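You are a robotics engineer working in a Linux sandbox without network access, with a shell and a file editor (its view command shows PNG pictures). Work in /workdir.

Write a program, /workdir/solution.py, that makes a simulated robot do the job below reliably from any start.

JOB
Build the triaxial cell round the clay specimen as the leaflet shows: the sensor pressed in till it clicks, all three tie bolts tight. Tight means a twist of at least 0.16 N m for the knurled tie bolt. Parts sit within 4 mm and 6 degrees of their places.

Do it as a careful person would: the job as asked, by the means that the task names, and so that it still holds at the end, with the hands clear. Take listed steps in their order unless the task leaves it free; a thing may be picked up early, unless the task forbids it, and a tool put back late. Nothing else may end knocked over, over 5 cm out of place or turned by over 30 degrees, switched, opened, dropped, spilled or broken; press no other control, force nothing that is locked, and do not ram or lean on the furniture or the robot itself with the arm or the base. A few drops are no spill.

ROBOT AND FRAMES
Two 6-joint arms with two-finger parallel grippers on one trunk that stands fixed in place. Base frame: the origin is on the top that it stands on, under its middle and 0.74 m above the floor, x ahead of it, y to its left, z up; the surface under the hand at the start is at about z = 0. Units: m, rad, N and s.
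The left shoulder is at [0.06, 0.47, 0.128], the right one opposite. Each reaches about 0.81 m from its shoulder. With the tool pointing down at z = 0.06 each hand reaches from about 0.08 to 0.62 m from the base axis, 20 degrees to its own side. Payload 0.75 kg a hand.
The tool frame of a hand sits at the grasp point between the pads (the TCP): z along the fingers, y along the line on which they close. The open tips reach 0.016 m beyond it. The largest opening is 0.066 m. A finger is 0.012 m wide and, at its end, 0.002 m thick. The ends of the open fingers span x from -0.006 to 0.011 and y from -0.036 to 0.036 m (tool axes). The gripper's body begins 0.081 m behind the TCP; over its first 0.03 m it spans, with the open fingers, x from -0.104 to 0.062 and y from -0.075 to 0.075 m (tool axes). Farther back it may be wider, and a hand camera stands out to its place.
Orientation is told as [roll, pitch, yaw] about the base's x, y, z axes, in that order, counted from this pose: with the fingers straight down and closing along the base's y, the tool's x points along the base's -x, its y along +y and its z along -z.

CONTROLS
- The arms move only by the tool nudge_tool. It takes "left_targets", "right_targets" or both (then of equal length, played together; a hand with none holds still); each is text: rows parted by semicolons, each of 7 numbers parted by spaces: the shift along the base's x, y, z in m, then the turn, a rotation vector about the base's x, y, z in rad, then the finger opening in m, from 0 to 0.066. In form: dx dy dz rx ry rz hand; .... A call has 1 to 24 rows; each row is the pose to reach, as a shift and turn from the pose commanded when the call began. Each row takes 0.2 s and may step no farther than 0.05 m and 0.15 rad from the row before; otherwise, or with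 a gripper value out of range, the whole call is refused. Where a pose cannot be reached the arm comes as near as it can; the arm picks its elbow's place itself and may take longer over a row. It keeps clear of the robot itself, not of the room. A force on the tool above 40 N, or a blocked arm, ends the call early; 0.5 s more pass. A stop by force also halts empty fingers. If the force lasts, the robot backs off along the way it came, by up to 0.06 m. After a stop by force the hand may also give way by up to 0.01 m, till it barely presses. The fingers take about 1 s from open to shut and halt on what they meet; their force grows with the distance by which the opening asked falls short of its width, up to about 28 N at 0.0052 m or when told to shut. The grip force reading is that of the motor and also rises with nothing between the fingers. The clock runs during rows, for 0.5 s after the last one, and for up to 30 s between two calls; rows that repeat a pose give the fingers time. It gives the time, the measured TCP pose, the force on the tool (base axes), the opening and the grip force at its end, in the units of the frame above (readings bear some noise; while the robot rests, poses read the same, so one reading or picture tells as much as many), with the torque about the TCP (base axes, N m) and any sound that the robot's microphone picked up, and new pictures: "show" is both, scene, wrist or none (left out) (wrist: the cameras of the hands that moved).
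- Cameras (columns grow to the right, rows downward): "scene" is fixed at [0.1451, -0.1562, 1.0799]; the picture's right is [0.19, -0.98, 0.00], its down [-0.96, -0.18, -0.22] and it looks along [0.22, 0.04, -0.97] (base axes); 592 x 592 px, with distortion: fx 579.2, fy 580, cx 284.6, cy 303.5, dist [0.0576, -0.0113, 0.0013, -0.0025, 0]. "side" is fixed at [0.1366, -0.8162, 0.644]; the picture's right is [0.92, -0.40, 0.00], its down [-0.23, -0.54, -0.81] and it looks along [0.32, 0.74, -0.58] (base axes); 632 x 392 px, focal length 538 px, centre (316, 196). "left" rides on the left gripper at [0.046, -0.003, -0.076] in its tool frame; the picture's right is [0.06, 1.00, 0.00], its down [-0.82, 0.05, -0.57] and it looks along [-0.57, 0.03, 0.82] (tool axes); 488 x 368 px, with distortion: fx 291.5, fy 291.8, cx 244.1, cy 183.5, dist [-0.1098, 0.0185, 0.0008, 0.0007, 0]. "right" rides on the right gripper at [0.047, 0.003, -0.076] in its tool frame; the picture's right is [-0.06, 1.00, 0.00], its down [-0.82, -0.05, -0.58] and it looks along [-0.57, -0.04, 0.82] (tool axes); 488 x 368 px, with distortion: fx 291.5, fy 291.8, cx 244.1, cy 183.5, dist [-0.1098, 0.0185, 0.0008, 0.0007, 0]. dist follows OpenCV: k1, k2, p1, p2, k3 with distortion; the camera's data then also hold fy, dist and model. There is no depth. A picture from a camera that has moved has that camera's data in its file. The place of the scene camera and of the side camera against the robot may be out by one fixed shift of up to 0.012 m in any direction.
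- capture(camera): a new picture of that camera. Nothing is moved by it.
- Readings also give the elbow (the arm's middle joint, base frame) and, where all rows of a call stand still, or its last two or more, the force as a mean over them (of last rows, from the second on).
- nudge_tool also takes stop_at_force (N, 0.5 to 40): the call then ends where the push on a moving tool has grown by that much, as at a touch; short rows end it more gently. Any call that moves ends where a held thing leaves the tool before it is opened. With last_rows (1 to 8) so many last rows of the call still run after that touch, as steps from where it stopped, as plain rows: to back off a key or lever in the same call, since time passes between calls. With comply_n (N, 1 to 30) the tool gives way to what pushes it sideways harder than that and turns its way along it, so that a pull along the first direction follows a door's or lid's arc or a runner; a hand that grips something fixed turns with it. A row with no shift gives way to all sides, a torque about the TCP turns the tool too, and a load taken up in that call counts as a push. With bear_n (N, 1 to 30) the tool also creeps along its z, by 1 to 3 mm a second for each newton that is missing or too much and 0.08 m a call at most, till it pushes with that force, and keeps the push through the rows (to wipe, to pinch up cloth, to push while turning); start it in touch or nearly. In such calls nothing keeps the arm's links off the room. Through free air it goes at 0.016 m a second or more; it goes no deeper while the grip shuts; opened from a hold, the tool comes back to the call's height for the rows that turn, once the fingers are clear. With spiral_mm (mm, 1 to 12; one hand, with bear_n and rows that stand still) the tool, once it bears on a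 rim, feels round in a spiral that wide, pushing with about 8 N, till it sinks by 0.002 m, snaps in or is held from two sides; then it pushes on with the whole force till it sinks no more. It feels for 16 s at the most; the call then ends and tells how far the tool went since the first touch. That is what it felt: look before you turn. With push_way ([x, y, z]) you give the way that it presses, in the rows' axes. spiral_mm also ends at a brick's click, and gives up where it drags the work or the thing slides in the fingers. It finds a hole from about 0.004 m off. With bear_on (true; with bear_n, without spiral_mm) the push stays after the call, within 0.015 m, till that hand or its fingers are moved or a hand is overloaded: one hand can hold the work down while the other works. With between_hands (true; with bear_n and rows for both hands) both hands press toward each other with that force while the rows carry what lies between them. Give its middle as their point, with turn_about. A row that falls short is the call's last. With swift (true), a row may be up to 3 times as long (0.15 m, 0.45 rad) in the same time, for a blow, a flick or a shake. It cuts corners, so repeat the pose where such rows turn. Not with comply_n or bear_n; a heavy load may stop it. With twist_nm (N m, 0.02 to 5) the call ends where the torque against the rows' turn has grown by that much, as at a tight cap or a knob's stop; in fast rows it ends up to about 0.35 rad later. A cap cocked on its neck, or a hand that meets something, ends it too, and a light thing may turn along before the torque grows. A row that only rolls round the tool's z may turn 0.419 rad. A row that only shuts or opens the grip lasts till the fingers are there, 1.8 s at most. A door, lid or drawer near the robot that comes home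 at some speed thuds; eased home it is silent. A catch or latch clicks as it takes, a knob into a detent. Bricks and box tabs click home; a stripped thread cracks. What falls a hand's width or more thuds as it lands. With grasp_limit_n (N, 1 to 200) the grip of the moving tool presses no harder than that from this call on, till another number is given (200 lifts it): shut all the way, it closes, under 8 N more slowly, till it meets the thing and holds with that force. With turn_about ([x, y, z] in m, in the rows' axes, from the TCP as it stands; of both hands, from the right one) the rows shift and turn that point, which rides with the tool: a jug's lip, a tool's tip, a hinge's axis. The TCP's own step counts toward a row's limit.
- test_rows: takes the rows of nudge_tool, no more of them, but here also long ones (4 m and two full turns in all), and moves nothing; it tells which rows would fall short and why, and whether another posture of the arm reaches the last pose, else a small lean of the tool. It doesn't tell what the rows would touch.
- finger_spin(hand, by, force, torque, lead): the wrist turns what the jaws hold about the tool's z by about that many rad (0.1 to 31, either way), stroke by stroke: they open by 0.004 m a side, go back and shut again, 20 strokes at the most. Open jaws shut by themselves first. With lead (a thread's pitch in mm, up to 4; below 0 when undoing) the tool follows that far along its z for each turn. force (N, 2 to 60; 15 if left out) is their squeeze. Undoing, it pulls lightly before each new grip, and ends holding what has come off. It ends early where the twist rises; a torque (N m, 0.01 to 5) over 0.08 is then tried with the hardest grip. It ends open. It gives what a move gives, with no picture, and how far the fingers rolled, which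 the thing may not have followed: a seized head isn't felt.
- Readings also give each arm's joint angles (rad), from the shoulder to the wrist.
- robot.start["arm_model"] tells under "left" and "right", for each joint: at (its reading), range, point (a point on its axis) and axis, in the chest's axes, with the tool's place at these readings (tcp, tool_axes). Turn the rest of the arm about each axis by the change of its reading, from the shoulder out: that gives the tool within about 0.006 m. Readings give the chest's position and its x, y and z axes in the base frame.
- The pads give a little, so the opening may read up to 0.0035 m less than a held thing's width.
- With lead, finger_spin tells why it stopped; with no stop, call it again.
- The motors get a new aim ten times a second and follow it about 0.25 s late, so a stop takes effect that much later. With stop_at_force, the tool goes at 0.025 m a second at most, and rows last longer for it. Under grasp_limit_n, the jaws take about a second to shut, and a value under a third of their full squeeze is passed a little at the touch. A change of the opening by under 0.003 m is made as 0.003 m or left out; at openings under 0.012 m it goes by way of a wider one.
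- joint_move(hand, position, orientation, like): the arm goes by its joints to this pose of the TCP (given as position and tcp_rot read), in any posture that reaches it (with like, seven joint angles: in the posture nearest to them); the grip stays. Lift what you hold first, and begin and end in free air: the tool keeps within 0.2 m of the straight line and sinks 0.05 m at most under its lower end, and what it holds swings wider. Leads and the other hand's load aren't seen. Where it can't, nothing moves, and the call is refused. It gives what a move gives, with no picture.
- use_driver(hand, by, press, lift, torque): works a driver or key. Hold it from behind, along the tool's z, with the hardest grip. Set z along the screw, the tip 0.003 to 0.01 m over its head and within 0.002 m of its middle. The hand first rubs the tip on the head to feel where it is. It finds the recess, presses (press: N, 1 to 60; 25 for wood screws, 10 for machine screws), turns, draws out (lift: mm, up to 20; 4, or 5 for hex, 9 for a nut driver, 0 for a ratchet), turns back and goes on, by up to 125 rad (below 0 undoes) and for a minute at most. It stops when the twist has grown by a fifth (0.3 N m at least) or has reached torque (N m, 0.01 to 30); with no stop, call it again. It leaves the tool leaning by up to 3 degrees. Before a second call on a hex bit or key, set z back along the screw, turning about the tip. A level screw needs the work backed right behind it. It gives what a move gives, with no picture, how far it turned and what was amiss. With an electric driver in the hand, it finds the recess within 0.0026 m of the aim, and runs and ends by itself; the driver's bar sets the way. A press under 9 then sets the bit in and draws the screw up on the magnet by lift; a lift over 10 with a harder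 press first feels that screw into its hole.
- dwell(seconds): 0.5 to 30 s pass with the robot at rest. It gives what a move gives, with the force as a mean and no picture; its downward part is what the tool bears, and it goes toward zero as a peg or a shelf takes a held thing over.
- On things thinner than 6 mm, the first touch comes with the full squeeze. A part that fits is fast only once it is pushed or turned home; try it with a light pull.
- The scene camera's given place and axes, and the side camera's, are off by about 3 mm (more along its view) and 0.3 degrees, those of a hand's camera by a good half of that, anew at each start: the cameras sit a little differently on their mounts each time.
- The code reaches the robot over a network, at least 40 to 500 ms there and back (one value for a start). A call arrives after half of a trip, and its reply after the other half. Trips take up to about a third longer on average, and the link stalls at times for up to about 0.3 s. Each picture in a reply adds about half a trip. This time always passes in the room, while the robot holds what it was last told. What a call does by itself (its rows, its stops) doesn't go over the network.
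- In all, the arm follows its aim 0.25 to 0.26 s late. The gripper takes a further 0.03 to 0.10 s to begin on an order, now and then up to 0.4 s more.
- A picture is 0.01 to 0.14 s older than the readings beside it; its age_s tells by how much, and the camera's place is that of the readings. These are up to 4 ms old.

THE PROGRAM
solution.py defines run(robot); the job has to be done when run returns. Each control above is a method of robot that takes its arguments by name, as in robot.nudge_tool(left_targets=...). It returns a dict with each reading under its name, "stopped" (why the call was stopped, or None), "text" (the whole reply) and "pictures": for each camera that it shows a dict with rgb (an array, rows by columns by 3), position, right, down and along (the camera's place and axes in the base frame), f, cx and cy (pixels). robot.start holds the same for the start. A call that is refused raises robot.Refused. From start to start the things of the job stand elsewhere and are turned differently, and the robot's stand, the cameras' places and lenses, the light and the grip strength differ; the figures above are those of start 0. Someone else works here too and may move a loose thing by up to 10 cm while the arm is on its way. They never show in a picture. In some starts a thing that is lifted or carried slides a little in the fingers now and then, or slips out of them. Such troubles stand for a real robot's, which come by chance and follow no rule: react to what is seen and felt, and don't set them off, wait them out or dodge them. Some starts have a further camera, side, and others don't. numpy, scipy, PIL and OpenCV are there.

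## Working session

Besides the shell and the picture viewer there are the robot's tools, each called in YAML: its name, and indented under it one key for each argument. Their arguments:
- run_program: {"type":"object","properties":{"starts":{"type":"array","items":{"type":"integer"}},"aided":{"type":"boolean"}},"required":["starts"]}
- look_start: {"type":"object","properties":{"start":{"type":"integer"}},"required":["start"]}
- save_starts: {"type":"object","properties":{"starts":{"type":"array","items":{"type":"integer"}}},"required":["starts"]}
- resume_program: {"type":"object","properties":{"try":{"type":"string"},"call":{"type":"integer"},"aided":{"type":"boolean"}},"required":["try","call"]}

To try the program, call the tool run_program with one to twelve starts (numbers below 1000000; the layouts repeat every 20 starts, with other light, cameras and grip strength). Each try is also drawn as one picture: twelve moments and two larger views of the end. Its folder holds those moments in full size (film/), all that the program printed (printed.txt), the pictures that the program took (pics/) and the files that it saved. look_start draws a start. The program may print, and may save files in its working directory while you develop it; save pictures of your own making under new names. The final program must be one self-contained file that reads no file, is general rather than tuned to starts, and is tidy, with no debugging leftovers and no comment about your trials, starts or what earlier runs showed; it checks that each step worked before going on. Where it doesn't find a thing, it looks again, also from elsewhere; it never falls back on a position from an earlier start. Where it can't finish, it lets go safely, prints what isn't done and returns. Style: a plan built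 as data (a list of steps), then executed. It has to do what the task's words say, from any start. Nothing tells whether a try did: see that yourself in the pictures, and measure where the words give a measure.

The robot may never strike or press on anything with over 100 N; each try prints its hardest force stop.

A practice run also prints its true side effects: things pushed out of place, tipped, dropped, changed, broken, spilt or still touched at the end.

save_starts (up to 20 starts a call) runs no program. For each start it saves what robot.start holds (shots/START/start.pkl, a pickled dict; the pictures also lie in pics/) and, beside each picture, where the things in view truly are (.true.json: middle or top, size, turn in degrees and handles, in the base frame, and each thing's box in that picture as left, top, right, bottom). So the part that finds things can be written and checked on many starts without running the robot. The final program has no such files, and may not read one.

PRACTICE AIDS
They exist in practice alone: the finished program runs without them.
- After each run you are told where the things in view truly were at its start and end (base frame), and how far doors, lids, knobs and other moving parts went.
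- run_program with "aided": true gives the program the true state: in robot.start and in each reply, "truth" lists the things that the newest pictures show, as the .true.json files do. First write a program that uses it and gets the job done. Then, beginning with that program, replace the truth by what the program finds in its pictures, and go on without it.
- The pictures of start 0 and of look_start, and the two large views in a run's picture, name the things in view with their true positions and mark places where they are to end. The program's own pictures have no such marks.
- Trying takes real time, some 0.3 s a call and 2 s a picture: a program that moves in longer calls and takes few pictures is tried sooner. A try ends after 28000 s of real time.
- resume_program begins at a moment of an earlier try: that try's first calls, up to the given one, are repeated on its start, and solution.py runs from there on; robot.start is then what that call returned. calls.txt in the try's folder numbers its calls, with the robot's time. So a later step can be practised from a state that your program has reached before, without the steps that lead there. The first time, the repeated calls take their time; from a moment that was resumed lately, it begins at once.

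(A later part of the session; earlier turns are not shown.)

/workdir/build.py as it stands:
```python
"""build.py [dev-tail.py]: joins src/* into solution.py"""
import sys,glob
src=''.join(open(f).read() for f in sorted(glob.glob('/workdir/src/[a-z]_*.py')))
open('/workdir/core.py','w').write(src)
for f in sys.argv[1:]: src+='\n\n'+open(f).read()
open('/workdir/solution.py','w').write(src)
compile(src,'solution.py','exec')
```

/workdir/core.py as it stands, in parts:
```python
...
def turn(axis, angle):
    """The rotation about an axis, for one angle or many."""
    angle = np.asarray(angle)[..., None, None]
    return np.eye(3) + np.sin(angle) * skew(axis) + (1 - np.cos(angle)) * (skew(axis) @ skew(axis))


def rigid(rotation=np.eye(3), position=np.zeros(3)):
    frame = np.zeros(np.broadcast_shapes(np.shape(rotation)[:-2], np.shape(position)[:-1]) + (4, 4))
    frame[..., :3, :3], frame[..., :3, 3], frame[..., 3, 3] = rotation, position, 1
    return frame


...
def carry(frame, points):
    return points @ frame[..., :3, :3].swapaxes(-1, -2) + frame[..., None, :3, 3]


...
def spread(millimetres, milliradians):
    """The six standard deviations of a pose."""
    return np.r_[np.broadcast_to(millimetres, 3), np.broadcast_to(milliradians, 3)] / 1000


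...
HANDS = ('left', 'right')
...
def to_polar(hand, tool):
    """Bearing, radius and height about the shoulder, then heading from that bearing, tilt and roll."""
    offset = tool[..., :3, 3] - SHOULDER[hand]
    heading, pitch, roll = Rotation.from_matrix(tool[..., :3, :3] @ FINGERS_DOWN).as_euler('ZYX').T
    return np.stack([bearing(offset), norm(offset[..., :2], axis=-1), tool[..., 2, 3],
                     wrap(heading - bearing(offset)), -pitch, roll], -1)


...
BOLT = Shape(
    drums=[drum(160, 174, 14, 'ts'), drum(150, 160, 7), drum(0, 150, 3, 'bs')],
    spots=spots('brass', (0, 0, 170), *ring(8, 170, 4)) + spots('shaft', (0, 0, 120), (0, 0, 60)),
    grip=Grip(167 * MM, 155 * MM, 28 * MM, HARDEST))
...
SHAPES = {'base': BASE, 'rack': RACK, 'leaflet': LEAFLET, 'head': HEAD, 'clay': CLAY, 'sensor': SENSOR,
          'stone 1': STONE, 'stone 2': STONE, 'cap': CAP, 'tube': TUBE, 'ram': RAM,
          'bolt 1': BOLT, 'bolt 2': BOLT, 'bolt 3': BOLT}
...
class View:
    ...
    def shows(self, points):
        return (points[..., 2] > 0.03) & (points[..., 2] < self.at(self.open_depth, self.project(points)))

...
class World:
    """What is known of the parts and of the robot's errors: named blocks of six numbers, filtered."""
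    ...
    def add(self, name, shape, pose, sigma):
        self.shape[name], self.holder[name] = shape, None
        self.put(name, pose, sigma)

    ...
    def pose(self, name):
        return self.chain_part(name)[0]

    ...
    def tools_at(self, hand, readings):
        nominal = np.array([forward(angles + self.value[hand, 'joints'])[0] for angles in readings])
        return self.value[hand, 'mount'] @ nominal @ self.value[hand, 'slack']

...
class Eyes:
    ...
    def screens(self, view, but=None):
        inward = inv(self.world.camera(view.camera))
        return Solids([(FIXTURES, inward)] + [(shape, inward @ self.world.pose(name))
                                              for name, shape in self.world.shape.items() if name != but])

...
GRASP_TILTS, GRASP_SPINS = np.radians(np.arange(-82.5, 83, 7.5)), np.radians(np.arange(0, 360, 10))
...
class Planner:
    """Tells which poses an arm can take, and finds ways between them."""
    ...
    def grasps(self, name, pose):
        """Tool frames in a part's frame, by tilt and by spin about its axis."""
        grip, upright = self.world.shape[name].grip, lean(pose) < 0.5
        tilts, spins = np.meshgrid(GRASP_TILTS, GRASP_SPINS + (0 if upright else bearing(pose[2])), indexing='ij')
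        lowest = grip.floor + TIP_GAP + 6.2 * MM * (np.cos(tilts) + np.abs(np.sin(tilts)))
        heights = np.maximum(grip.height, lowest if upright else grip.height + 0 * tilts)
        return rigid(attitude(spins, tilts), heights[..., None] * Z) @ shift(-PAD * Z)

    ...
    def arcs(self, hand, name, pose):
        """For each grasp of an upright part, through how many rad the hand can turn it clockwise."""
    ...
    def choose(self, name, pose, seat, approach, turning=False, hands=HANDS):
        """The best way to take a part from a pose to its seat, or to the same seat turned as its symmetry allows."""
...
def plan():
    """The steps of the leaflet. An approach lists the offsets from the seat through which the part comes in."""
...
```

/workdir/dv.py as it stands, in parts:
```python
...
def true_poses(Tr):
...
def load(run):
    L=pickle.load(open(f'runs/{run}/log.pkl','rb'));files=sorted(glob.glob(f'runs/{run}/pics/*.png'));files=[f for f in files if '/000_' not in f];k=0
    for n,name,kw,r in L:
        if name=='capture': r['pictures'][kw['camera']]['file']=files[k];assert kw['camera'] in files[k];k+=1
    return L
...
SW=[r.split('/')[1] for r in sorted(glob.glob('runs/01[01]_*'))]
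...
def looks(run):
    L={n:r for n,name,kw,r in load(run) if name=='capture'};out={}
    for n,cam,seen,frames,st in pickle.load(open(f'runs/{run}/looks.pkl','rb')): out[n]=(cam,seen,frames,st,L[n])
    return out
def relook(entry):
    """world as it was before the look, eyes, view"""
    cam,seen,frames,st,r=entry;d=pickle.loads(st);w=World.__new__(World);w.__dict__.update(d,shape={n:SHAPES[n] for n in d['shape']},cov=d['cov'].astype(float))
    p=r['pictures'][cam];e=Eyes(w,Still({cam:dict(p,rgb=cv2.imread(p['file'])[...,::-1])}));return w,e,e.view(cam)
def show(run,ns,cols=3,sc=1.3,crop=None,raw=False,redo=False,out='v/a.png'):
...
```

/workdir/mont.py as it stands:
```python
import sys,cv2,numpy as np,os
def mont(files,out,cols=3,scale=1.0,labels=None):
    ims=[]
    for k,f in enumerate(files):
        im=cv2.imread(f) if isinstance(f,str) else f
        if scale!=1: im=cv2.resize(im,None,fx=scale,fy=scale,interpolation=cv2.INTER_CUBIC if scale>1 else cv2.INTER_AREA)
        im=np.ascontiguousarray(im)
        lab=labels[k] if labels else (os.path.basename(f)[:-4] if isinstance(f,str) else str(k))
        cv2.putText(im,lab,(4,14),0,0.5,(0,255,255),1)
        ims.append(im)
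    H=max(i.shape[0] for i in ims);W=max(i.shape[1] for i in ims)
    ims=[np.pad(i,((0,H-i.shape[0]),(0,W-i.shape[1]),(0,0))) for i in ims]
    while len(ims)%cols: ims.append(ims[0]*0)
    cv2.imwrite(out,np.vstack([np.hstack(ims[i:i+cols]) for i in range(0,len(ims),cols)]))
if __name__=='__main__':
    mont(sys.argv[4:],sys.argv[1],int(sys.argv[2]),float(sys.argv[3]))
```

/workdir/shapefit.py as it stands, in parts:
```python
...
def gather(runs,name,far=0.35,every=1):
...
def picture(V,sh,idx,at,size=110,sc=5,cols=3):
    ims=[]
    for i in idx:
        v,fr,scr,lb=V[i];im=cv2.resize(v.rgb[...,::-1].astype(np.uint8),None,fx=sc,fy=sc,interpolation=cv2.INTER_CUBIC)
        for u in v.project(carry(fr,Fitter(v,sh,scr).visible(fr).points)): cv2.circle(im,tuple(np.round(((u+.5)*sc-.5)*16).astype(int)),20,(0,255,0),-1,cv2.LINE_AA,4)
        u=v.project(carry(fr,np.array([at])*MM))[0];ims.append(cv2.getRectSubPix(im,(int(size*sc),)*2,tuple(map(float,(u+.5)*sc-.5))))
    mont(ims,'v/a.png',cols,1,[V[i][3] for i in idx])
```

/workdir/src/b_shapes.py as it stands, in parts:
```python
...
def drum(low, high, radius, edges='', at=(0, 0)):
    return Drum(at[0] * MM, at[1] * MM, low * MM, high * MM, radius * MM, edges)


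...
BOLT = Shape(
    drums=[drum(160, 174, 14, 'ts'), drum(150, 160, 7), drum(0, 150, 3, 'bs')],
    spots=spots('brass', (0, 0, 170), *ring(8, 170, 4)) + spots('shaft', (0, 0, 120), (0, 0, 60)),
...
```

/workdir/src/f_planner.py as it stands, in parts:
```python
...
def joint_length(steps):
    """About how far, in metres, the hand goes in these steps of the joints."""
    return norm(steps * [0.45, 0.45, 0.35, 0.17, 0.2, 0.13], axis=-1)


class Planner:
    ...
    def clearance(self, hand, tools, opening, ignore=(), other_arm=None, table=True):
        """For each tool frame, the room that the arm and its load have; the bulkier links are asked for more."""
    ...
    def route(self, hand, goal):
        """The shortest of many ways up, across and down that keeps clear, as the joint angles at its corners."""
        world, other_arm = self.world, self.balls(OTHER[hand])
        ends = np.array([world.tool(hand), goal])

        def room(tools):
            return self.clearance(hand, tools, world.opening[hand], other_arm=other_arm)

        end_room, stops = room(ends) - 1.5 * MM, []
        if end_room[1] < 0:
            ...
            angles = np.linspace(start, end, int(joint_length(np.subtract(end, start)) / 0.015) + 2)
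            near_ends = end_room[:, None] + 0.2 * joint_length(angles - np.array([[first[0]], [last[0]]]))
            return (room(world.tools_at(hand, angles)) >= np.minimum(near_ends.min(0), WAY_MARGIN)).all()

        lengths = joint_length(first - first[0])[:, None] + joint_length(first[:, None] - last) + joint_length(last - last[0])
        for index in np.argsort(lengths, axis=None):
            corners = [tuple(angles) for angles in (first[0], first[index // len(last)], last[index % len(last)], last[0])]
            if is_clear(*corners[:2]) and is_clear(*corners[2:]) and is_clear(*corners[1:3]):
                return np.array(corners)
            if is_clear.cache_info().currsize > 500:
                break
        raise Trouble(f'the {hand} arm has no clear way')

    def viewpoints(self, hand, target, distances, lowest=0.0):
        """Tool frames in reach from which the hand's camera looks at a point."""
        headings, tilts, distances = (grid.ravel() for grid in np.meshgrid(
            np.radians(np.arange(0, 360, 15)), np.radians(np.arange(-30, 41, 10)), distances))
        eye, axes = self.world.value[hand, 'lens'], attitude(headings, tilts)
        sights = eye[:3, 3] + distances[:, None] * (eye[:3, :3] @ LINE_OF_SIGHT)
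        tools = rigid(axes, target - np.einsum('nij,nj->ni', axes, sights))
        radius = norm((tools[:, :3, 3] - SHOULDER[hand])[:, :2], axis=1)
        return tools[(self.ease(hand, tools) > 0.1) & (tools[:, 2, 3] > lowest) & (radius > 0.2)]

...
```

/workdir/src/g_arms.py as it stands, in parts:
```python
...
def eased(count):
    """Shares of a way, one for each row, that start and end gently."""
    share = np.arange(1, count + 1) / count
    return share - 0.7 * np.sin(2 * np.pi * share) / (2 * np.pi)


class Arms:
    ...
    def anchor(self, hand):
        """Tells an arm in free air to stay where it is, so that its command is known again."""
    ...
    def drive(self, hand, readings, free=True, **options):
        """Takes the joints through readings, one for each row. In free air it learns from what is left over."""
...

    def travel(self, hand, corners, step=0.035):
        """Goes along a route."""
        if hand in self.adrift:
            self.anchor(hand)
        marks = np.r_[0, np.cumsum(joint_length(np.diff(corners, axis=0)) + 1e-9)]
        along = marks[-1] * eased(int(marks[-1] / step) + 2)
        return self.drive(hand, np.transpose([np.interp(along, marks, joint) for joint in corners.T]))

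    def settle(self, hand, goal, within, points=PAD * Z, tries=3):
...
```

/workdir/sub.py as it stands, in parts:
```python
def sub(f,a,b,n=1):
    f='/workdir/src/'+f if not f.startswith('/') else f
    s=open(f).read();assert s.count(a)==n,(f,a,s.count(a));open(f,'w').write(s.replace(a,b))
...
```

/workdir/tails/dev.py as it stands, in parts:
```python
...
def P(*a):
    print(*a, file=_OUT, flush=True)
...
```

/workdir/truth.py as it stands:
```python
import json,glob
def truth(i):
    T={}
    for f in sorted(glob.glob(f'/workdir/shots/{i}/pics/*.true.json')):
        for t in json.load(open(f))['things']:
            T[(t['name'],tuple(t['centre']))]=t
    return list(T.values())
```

View /workdir/v/a.png

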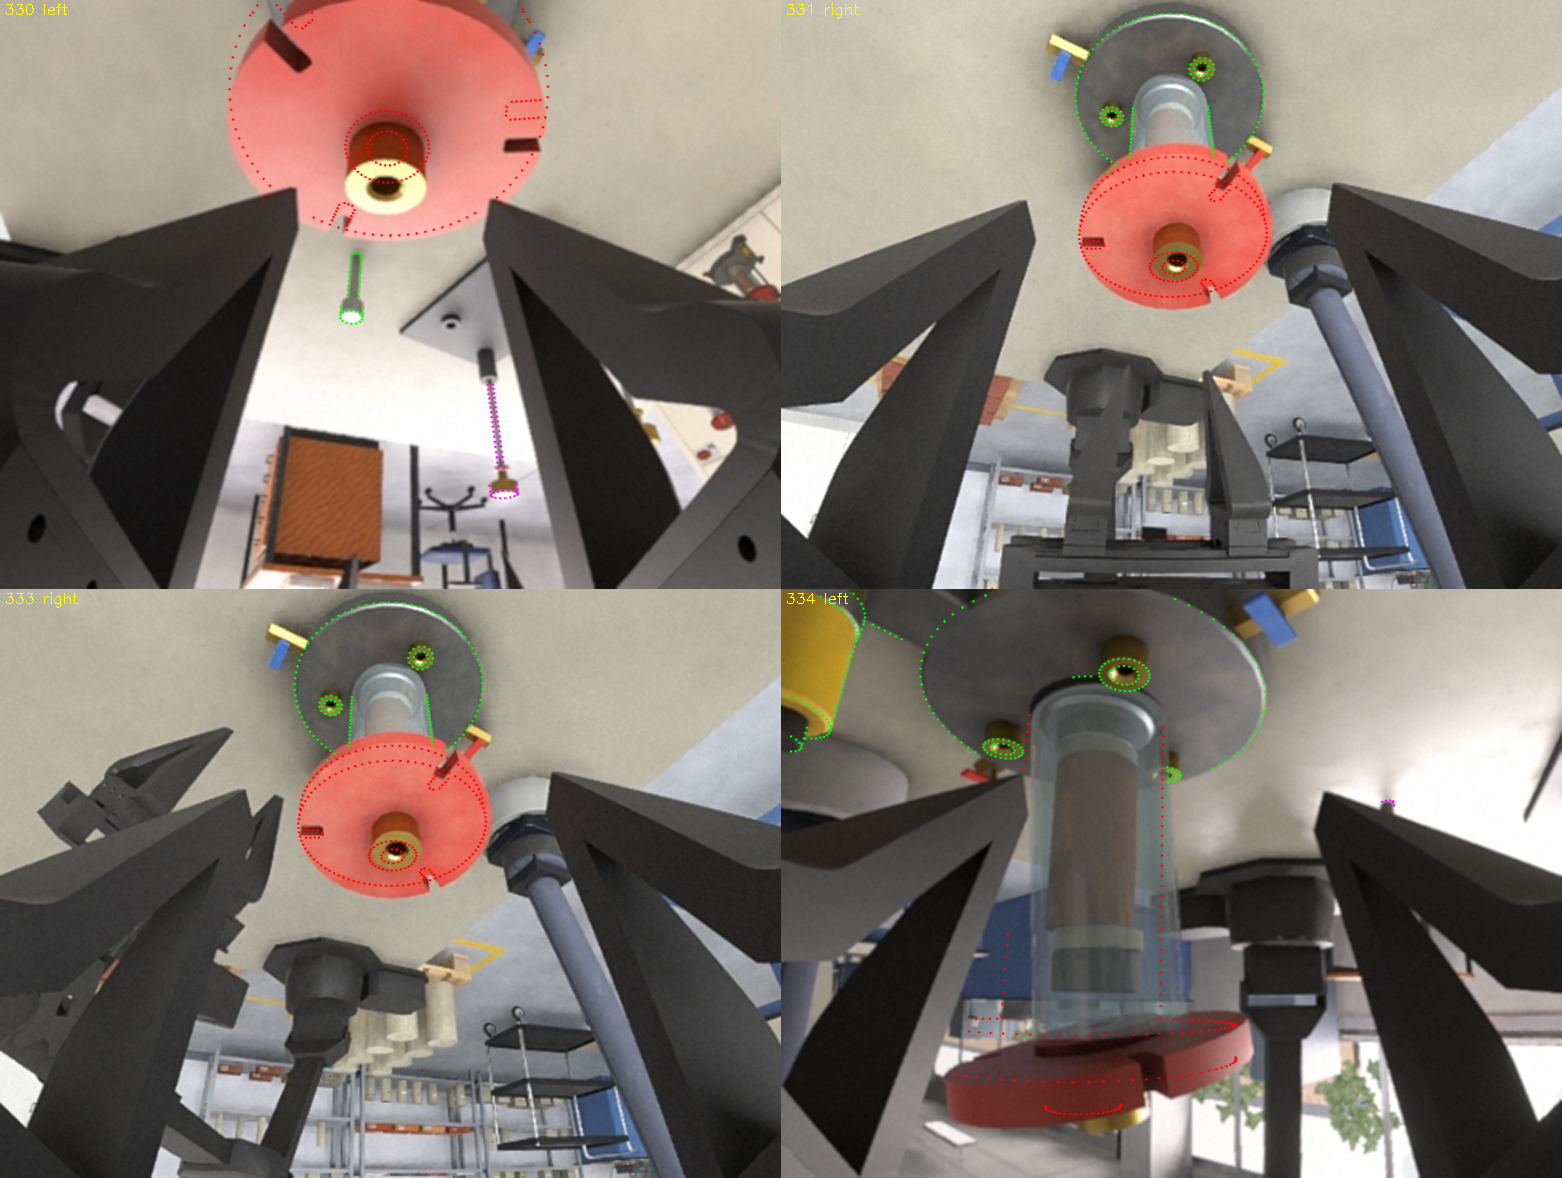

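```bash
cd /workdir && python3 -c "
from dv import *
show('017_start18',[326,327],cols=2,sc=1.6)
a=pickle.load(open('runs/017_start18/log.pkl','rb'))[-1][3];b=pickle.load(open('runs/020_start18/log.pkl','rb'))[0][3]
for k in ('time_s','left_position','left_tcp_rot','right_position'): print(a[k],b[k])
"; diff <(head -328 runs/017_start18/calls.txt) <(head -328 runs/020_start18/calls.txt) | head
```

```text
615.5 615.2
[0.1904, -0.0592, 0.2665] [0.1909, -0.0599, 0.2613]
[-0.009, -0.312, -1.342] [-0.009, -0.304, -1.344]
[0.265, -0.2042, 0.3039] [0.265, -0.204, 0.3032]
328c328
< 328 615.5 s dwell
---
> 328 615.2 s dwell
```

View /workdir/v/a.png

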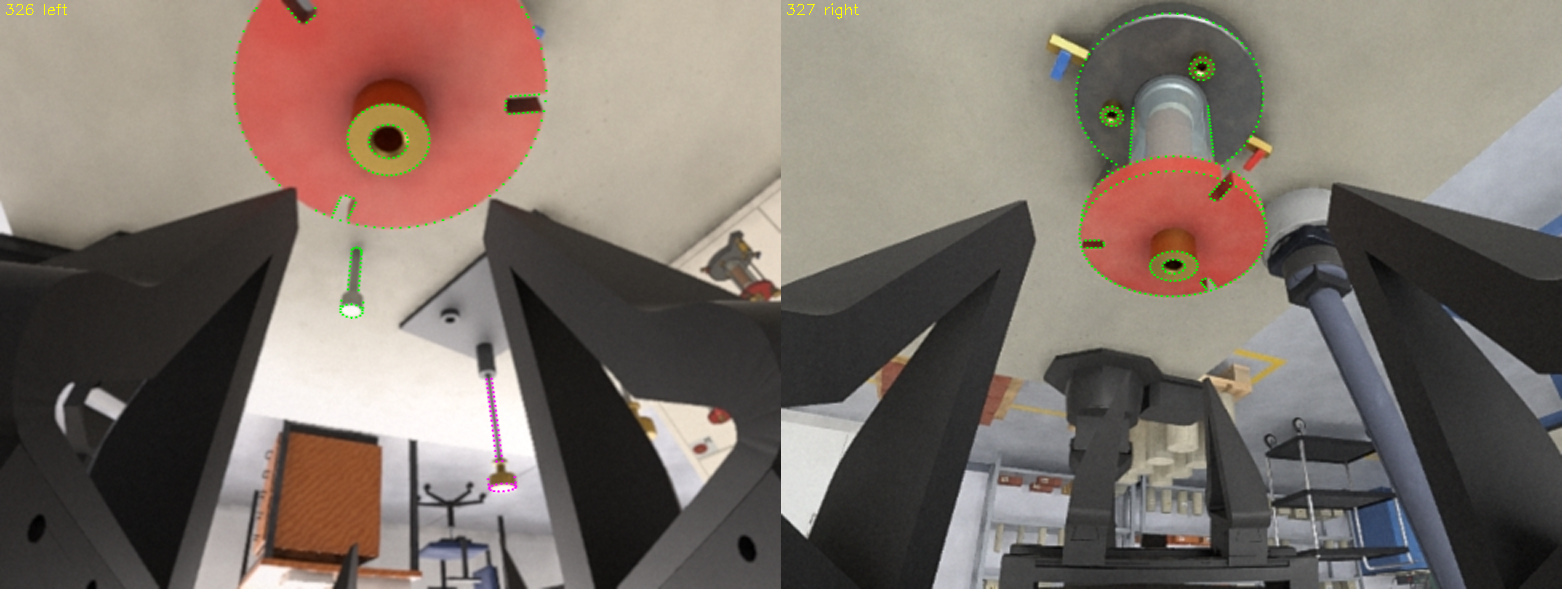

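```bash
cd /workdir && python3 -c "
from shapefit import *
V=gather(['018_start18','019_start18','012_start18']+SW[:8],'bolt',0.36)
print(len(V))
# side-on views
sc=[abs((inv(v[1])[:3,3]-[0,0,.16])[2])/norm(inv(v[1])[:3,3]-[0,0,.16])+1.5*norm(inv(v[1])[:3,3]-[0,0,.16]) for v in V]
idx=[i for i in np.argsort(sc) if V[i][0].shows(carry(V[i][1],np.array([[0,0,.16]])))[0]][:9]
picture(V,BOLT,idx,(0,0,158),size=70,sc=7)
"
```

```text
Traceback (most recent call last):
  File "<string>", line 3, in <module>
    V=gather(['018_start18','019_start18','012_start18']+SW[:8],'bolt',0.36)
  File "/workdir/shapefit.py", line 5, in gather
    for n,K in list(looks(run).items())[::every]:
                    ~~~~~^^^^^
  File "/workdir/dv.py", line 61, in looks
    for n,cam,seen,frames,st in pickle.load(open(f'runs/{run}/looks.pkl','rb')): out[n]=(cam,seen,frames,st,L[n])
                                            ~~~~^^^^^^^^^^^^^^^^^^^^^^^^^^^^^^
FileNotFoundError: [Errno 2] No such file or directory: 'runs/010_start0/looks.pkl'
```

View /workdir/v/a.png

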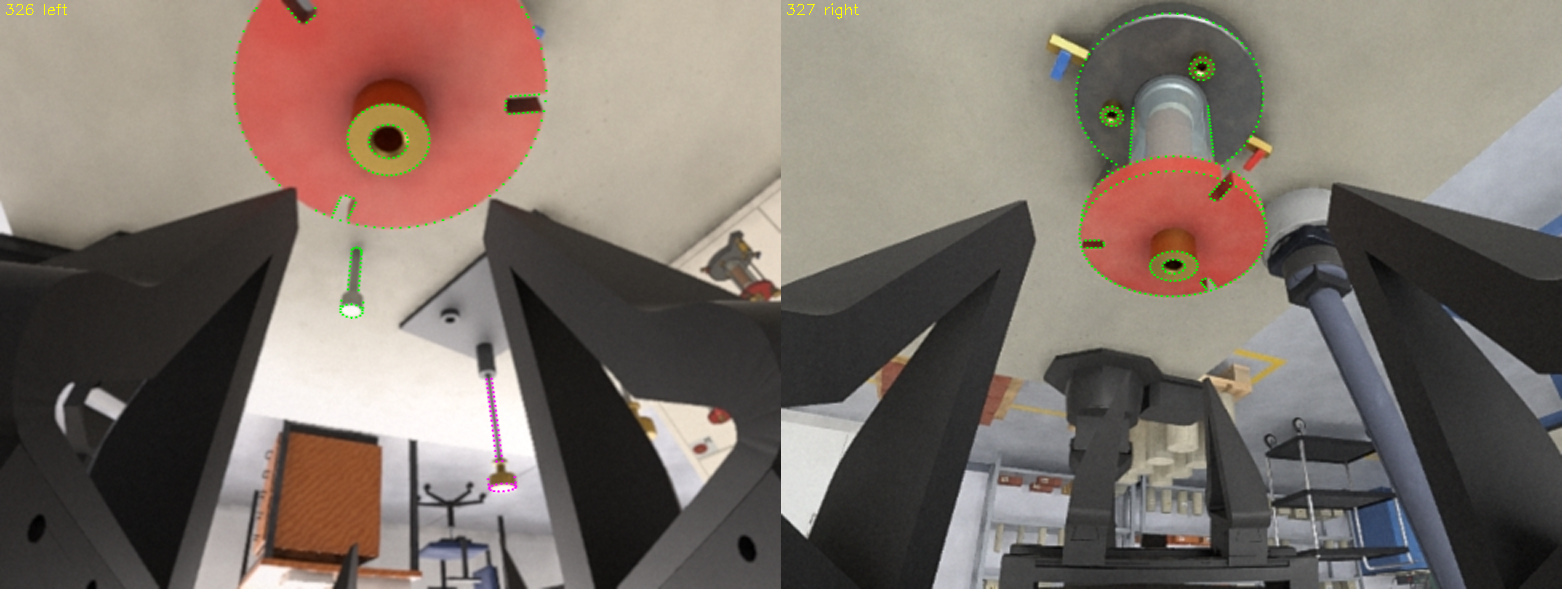

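```bash
cd /workdir && python3 -c "
from shapefit import *
V=gather(['018_start18','019_start18','012_start18','016_start18','017_start18'],'bolt',0.55)
print(len(V))
sc=[abs((inv(v[1])[:3,3]-[0,0,.16])[2])/norm(inv(v[1])[:3,3]-[0,0,.16])+1.5*norm(inv(v[1])[:3,3]-[0,0,.16]) for v in V]
idx=[i for i in np.argsort(sc) if V[i][0].shows(carry(V[i][1],np.array([[0,0,.16]])))[0]][:9]
print([(inv(V[i][1])[:3,3]*1000).round() for i in idx])
picture(V,BOLT,idx,(0,0,155),size=70,sc=7)
"
```

```text
29
[array([ 52., -31., 247.]), array([ 52., -31., 247.]), array([ 51., -31., 247.]), array([ 51., -31., 247.]), array([ 50., -31., 247.]), array([ 49., -31., 247.]), array([ 51., -31., 248.]), array([ 50., -31., 247.]), array([ 50., -31., 247.])]
```

View /workdir/v/a.png

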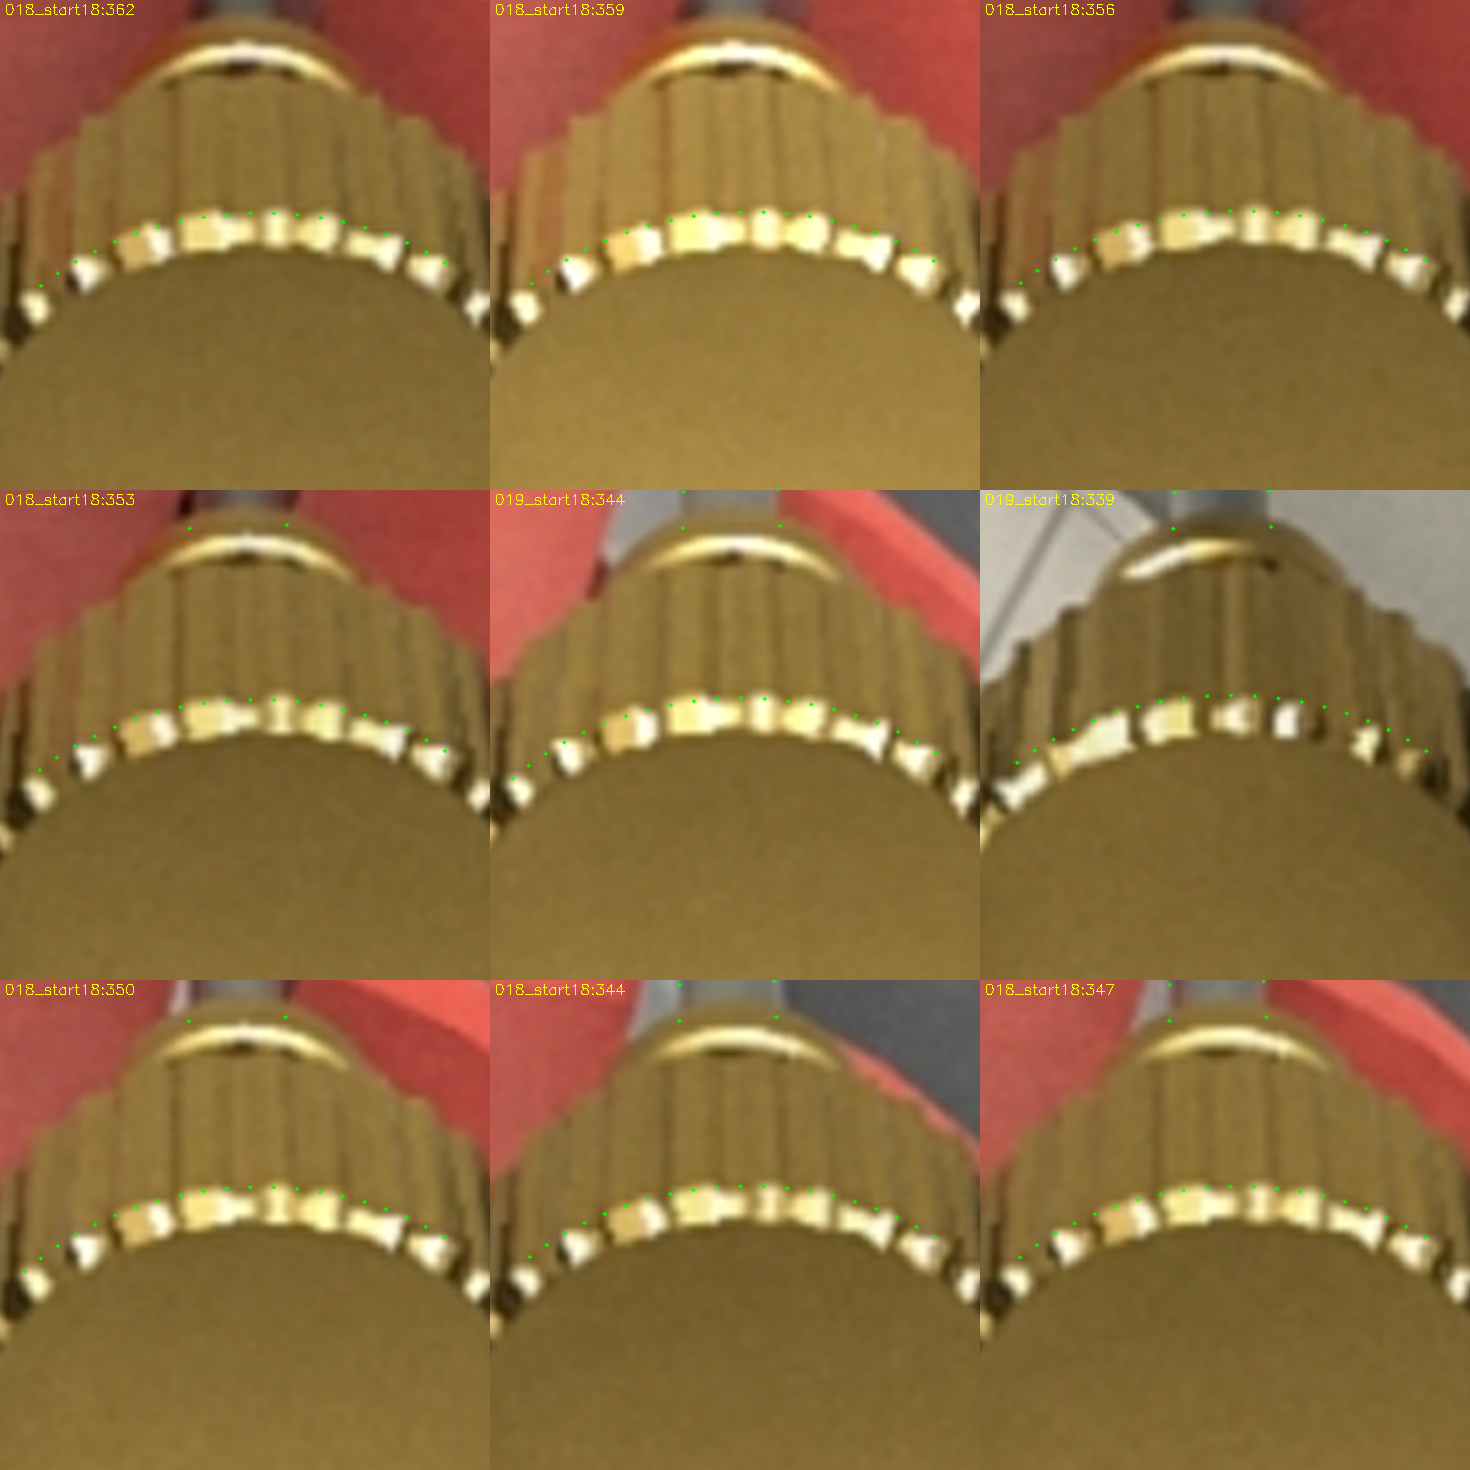

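```bash
cd /workdir && python3 -c "
from shapefit import *
V=[]
for run in ['020_start18','018_start18','012_start18','016_start18','017_start18']:
  for n,K in looks(run).items():
    cam,seen,frames,st,r=K
    for k in frames:
        if k.startswith('bolt') and cam!='scene':
            e=inv(frames[k])[:3,3]-[0,0,.155];p=carry(frames[k],np.array([0,0,.155]))[0]
            if p[2]>0.03 and abs(p[0]/p[2])<.8 and abs(p[1]/p[2])<.6 and abs(e[2])/norm(e)<.6: V.append((norm(e),run,n,k))
V.sort();W=[];used=set()
for d,run,n,k in V:
    if (run,k,round(d,2)) in used: continue
    used.add((run,k,round(d,2)))
    K=looks(run)[n];w,e,v=relook(K)
    if v.shows(carry(K[2][k],np.array([[0,0,.155]])))[0]: W.append([v,K[2][k],e.screens(v,k),f'{run}:{n} {d:.2f}'])
    if len(W)==9: break
picture(W,BOLT,range(len(W)),(0,0,155),size=56,sc=8)
"
```

```text
(no output)
```

View /workdir/v/a.png

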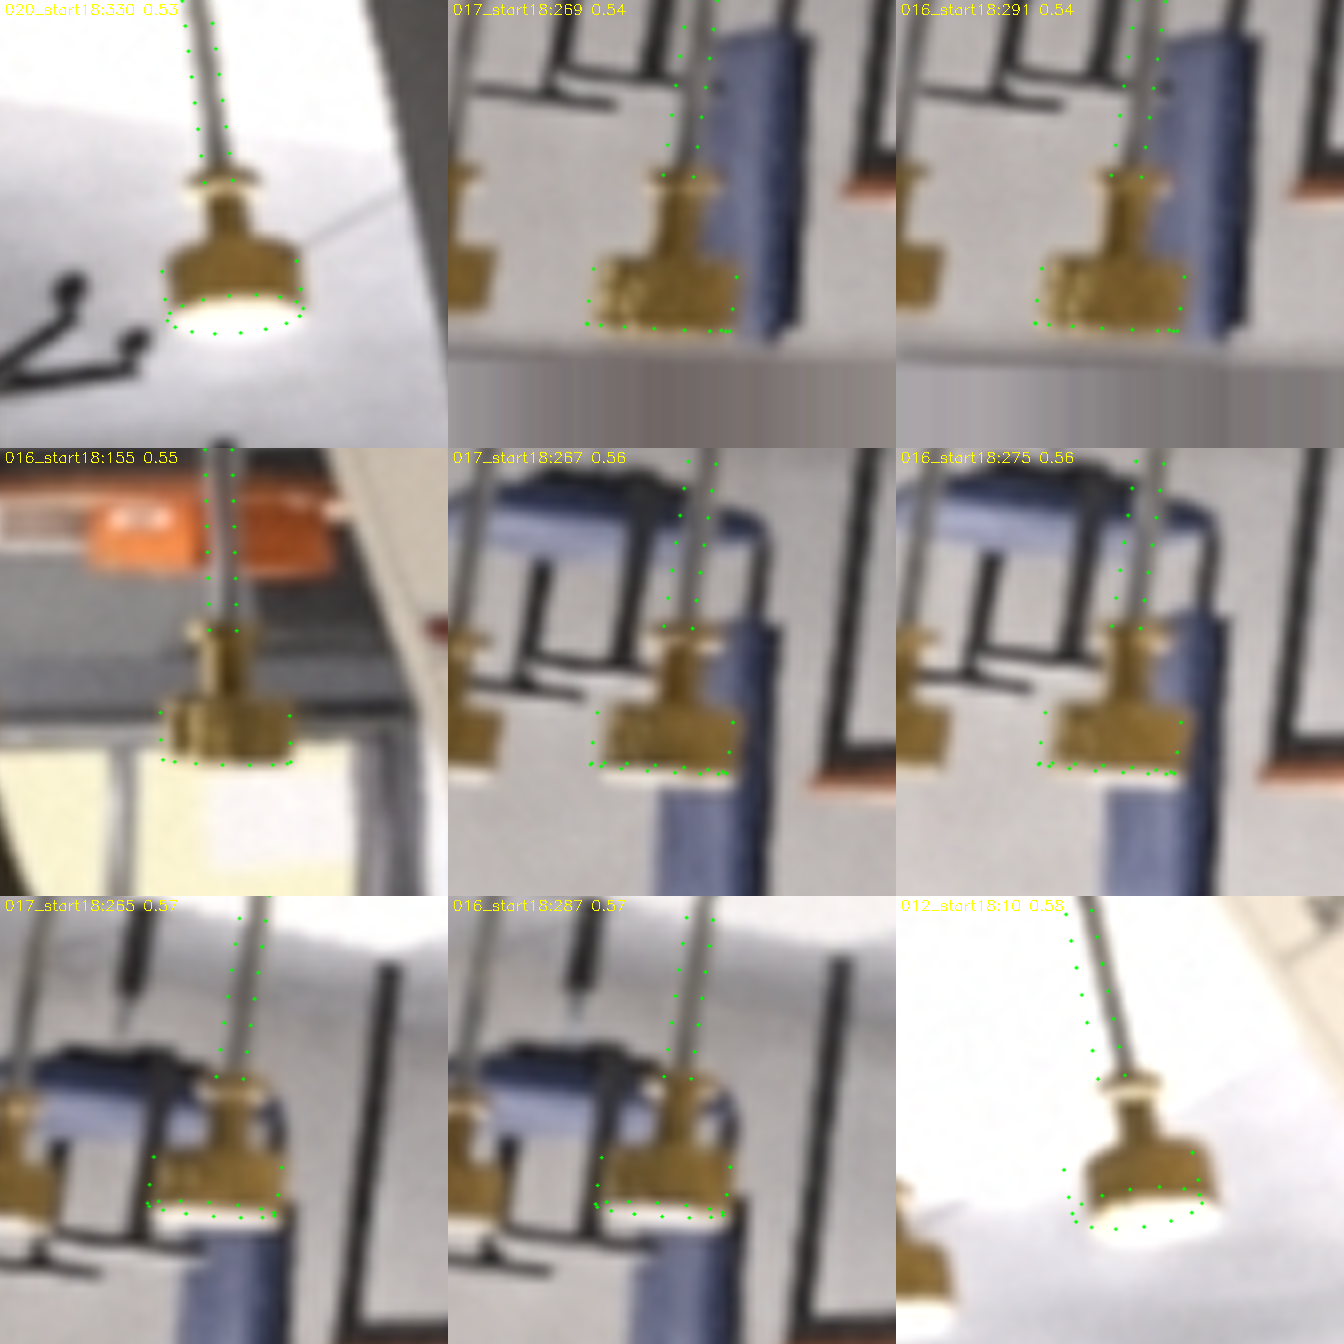

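```bash
cd /workdir && cat sub.py && python3 - <<'E'
from sub import *
sub('src/b_shapes.py',"drums=[drum(160, 174, 14, 'ts'), drum(150, 160, 7), drum(0, 150, 3, 'bs')],","drums=[drum(160, 174, 13.8, 'ts'), drum(147, 160, 4.5), drum(144, 147, 7.5), drum(0, 144, 3, 'bs')],")
sub('src/f_planner.py','''                return np.array(corners)
''','''                return self.paced(hand, np.array(corners))
''')
sub('src/f_planner.py','''as the joint angles at its corners."""''','''as joint angles row by row."""''')
sub('src/f_planner.py','''    def viewpoints(''','''    def paced(self, hand, corners):
        """Rows along a way: short ones at its corners and where there is little room, since the arm trails behind."""
        marks = np.r_[0, np.cumsum(joint_length(np.diff(corners, axis=0)) + 1e-9)]
        along = np.linspace(0, marks[-1], int(marks[-1] / 0.008) + 2)

        def angles_at(places):
            return np.transpose([np.interp(places, marks, joint) for joint in corners.T])

        room = self.clearance(hand, self.world.tools_at(hand, angles_at(along)), self.world.opening[hand])
        steps = np.clip(np.minimum(0.65 * room, np.sqrt(0.02 * np.abs(along[:, None] - marks).min(1))), 0.008, 0.04)
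        rows = np.r_[0, np.cumsum(2 * np.diff(along) / (steps[1:] + steps[:-1]))]
        return angles_at(np.interp(np.linspace(0, rows[-1], int(rows[-1]) + 2)[1:], rows, along))

    def viewpoints(''')
sub('src/g_arms.py','''    def travel(self, hand, corners, step=0.035):
        """Goes along a route."""
        if hand in self.adrift:
            self.anchor(hand)
        marks = np.r_[0, np.cumsum(joint_length(np.diff(corners, axis=0)) + 1e-9)]
        along = marks[-1] * eased(int(marks[-1] / step) + 2)
        return self.drive(hand, np.transpose([np.interp(along, marks, joint) for joint in corners.T]))
''','''    def travel(self, hand, route):
        if hand in self.adrift:
            self.anchor(hand)
        return self.drive(hand, route)
''')
E
grep -n "corners" src/h_job.py
```

```text
def sub(f,a,b,n=1):
    f='/workdir/src/'+f if not f.startswith('/') else f
    s=open(f).read();assert s.count(a)==n,(f,a,s.count(a));open(f,'w').write(s.replace(a,b))
def cut(f,a,b,new):
    """replace from a up to (not including) b"""
    f='/workdir/src/'+f if not f.startswith('/') else f
    s=open(f).read();assert s.count(a)==1,(f,a,s.count(a));i=s.index(a);j=s.index(b,i) if b else len(s);open(f,'w').write(s[:i]+new+s[j:])
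46:            corners = self.planner.route(hand, goal)
49:            corners = self.planner.route(hand, goal)
50:        stopped = self.arms.travel(hand, corners)Traceback (most recent call last):
  File "<stdin>", line 2, in <module>
  File "/workdir/sub.py", line 3, in sub
    s=open(f).read();assert s.count(a)==n,(f,a,s.count(a));open(f,'w').write(s.replace(a,b))
      ~~~~^^^
FileNotFoundError: [Errno 2] No such file or directory: '/workdir/src/src/b_shapes.py'
```

```bash
cd /workdir && python3 - <<'E'
from sub import *
sub('b_shapes.py',"drums=[drum(160, 174, 14, 'ts'), drum(150, 160, 7), drum(0, 150, 3, 'bs')],","drums=[drum(160, 174, 13.8, 'ts'), drum(147, 160, 4.5), drum(144, 147, 7.5), drum(0, 144, 3, 'bs')],")
sub('f_planner.py','''                return np.array(corners)
''','''                return self.paced(hand, np.array(corners))
''')
sub('f_planner.py','''as the joint angles at its corners."""''','''as joint angles row by row."""''')
sub('f_planner.py','''    def viewpoints(''','''    def paced(self, hand, corners):
        """Rows along a way: short ones at its corners and where there is little room, since the arm trails behind."""
        marks = np.r_[0, np.cumsum(joint_length(np.diff(corners, axis=0)) + 1e-9)]
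        along = np.linspace(0, marks[-1], int(marks[-1] / 0.008) + 2)

        def angles_at(places):
            return np.transpose([np.interp(places, marks, joint) for joint in corners.T])

        room = self.clearance(hand, self.world.tools_at(hand, angles_at(along)), self.world.opening[hand])
        steps = np.clip(np.minimum(0.65 * room, np.sqrt(0.02 * np.abs(along[:, None] - marks).min(1))), 0.008, 0.04)
        rows = np.r_[0, np.cumsum(2 * np.diff(along) / (steps[1:] + steps[:-1]))]
        return angles_at(np.interp(np.linspace(0, rows[-1], int(rows[-1]) + 2)[1:], rows, along))

    def viewpoints(''')
sub('g_arms.py','''    def travel(self, hand, corners, step=0.035):
        """Goes along a route."""
        if hand in self.adrift:
            self.anchor(hand)
        marks = np.r_[0, np.cumsum(joint_length(np.diff(corners, axis=0)) + 1e-9)]
        along = marks[-1] * eased(int(marks[-1] / step) + 2)
        return self.drive(hand, np.transpose([np.interp(along, marks, joint) for joint in corners.T]))
''','''    def travel(self, hand, route):
        if hand in self.adrift:
            self.anchor(hand)
        return self.drive(hand, route)
''')
sub('h_job.py','corners = self.planner','route = self.planner',2)
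sub('h_job.py','travel(hand, corners)','travel(hand, route)')
E
cat t3.py
```

```text
from dv import *
import sys
SEAT={'sensor':([0,-106,54],[[0,0,25]]),'stone 1':([0,0,42],[[0,0,15]]),'clay':([0,0,50],[[0,0,15]]),'stone 2':([0,0,120],[[0,0,15]]),'cap':([0,0,128],[[0,0,15]]),'tube':([0,0,24],[[0,0,65],[0,0,130]]),'head':([0,0,150],[[0,0,20]])}
for k in range(3): SEAT[f'bolt {k+1}']=(INSERTS[k]*[1,1,0]+[0,0,30],[[0,0,10],INSERTS[k]*[.6,.6,0]+[0,0,10]])
SEAT['ram']=([0,0,144],[[0,0,52]])
for i in range(int(sys.argv[1]),20,2):
    st=pickle.load(open(f'shots/{i}/start.pkl','rb'));w=World(st);p=Planner(w);TP=true_poses(truth(i));o=[];t=time.time()
    for n,M in TP.items(): w.add(n,SHAPES[n],M,spread(1,1))
    for n,(s,ap) in SEAT.items():
        if n not in TP: continue
        B=TP['base'];seat=B@shift(np.array(s)*MM);c=p.choose(n,TP[n],seat,np.array(ap)*MM@B[:3,:3].T)
        tl=seat@rigid(turn(Z,c.turn))@c.grasp;P=np.degrees(to_polar(c.hand,tl)[3:5])
        o.append('%s:%s'%(n[:2],'%s%.1f/%.0f/%.0f'%(c.hand[0].upper(),c.cost,P[1],P[0]) if c.cost<99 else 'XXX'));w.value[n]=seat
    print(i,'%.0fs'%(time.time()-t),' '.join(o))
```

```bash
cd /workdir && cat > t3.py <<'E'
from dv import *
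import sys
for i in range(int(sys.argv[1]),20,2):
    st=pickle.load(open(f'shots/{i}/start.pkl','rb'));w=World(st);p=Planner(w);TP=true_poses(truth(i));o=[];t=time.time()
    for n,M in TP.items(): w.add(n,SHAPES[n],M,spread(1,1))
    for s in plan():
        n=s.part
        seat=w.pose(s.on)@s.seat if s.on in w.shape else None
        if n not in TP:
            w.add(n,SHAPES[n],seat,spread(1,1));o.append(n[:2]+'?');continue
        if s.work=='screw':
            ap=s.approach@w.pose(s.on)[:3,:3].T;c=p.choose(n,TP[n],seat,ap,True)
            tl=seat@rigid(turn(Z,c.turn))@c.grasp;P=np.degrees(to_polar(c.hand,tl)[3:5])
            A={h:p.arcs(h,n,seat) for h in HANDS};G=p.grasps(n,seat);k=np.unravel_index(np.abs(G-rigid(turn(Z,c.turn))@c.grasp).sum((-1,-2)).argmin(),G.shape[:2])
            b=max(HANDS,key=lambda h:A[h].max());kb=np.unravel_index(A[b].argmax(),G.shape[:2])
            o.append('%s%.1f t%.0f first %.1f same %.1f best %s t%.0f %.1f |'%(c.hand[0].upper(),c.cost,P[1],A[c.hand][k],A[c.hand][k[0]].max(),b[0],np.degrees(GRASP_TILTS[kb[0]]),A[b].max()))
        w.value[n]=seat
    print(i,'%.0fs'%(time.time()-t),' '.join(o))
E
python3 build.py; (python3 t3.py 0 > /tmp/a.txt & python3 t3.py 1 > /tmp/b.txt; wait); cat /tmp/a.txt /tmp/b.txt | sort -n
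```

```text
0 3s R1.0 t7 first 3.8 same 5.8 best r t-7 5.8 | R2.5 t22 first 1.6 same 2.1 best r t38 2.6 | R1.5 t15 first 3.0 same 3.8 best r t0 5.6 |
1 4s R2.9 t30 first 1.9 same 2.3 best r t-53 2.6 | R2.1 t30 first 2.3 same 2.4 best l t-53 2.8 | R1.0 t7 first 3.5 same 5.8 best r t-7 5.8 |
2 3s R3.3 t37 first 1.7 same 2.1 best r t53 2.4 | R2.2 t22 first 1.9 same 2.4 best r t45 2.8 | R1.4 t7 first 2.8 same 4.5 best r t0 5.8 |
3 5s R2.0 t15 first 2.4 same 3.1 best r t0 5.8 | R1.5 t15 first 2.6 same 3.5 best r t0 5.8 | R1.0 t-0 first 5.6 same 5.8 best r t-15 5.8 |
4 5s R1.5 t7 first 2.4 same 5.4 best r t0 5.8 | R1.0 t8 first 3.8 same 5.8 best r t-7 5.8 | R1.0 t-0 first 3.3 same 5.6 best r t-15 5.9 |
5 5s R2.2 t22 first 2.4 same 2.8 best r t-53 3.0 | R1.8 t22 first 2.4 same 3.0 best r t38 3.1 | R1.0 t-8 first 5.6 same 5.8 best r t-15 5.8 |
6 3s R3.9 t52 first 1.6 same 1.7 best l t53 2.4 | R2.6 t30 first 1.9 same 2.3 best r t-53 2.6 | R3.7 t45 first 1.6 same 1.7 best r t45 1.7 |
7 5s R2.1 t22 first 2.4 same 2.8 best r t38 3.0 | R2.2 t30 first 2.1 same 2.4 best l t0 5.8 | R1.0 t-8 first 5.6 same 5.8 best r t-7 5.8 |
8 7s R0.9 t-0 first 3.8 same 5.8 best r t-22 5.9 | R1.0 t-8 first 5.4 same 5.8 best r t-7 5.8 | R0.9 t-0 first 4.5 same 5.6 best r t-15 5.9 |
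9 5s R2.2 t22 first 2.4 same 3.0 best r t-53 3.0 | R1.4 t15 first 2.8 same 3.7 best r t0 5.8 | R1.0 t7 first 3.5 same 5.8 best r t-15 5.8 |
10 5s R1.5 t7 first 2.4 same 5.4 best r t0 5.8 | R1.0 t8 first 3.8 same 5.8 best r t-7 5.8 | R1.0 t-0 first 3.3 same 5.6 best r t-15 5.9 |
11 6s R0.9 t-8 first 5.4 same 5.8 best r t-7 5.8 | R1.0 t7 first 4.0 same 5.8 best r t-7 5.8 | R1.0 t-0 first 3.5 same 5.8 best r t-22 5.9 |
12 5s R1.6 t7 first 2.4 same 5.1 best r t0 5.8 | R1.0 t7 first 3.7 same 5.8 best r t-7 5.8 | R1.0 t-0 first 5.6 same 5.8 best r t-15 5.8 |
13 6s R1.9 t22 first 3.0 same 3.5 best r t0 5.6 | R1.5 t15 first 2.6 same 3.3 best r t0 5.8 | R0.9 t-0 first 5.6 same 5.8 best r t-15 5.8 |
14 7s R1.0 t7 first 4.2 same 5.8 best l t-7 5.8 | R0.9 t7 first 4.0 same 5.8 best r t-15 5.8 | R1.9 t15 first 1.9 same 3.1 best l t-15 5.8 |
15 6s R1.8 t15 first 2.8 same 3.7 best l t0 5.8 | R1.4 t15 first 2.8 same 3.7 best l t-15 5.9 | R0.9 t-0 first 5.6 same 5.8 best r t-15 5.8 |
16 5s R1.9 t15 first 2.6 same 3.5 best r t0 5.8 | R1.2 t8 first 3.5 same 5.4 best r t0 5.8 | R1.0 t7 first 3.3 same 5.6 best r t-15 5.9 |
17 5s R0.9 t7 first 4.0 same 5.8 best r t-15 5.8 | R1.9 t15 first 1.9 same 3.0 best r t0 5.8 | R0.9 t-8 first 4.9 same 5.8 best r t-7 5.8 |
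18 6s R1.0 t7 first 3.5 same 5.8 best r t-22 5.9 | R0.9 t-0 first 5.1 same 5.6 best r t-15 5.9 | R0.9 t-0 first 4.4 same 5.6 best r t-15 5.9 |
19 3s R3.4 t38 first 1.7 same 1.9 best r t53 2.3 | R2.5 t30 first 1.7 same 1.9 best l t53 2.3 | R1.7 t15 first 2.3 same 3.1 best r t0 5.8 |
```

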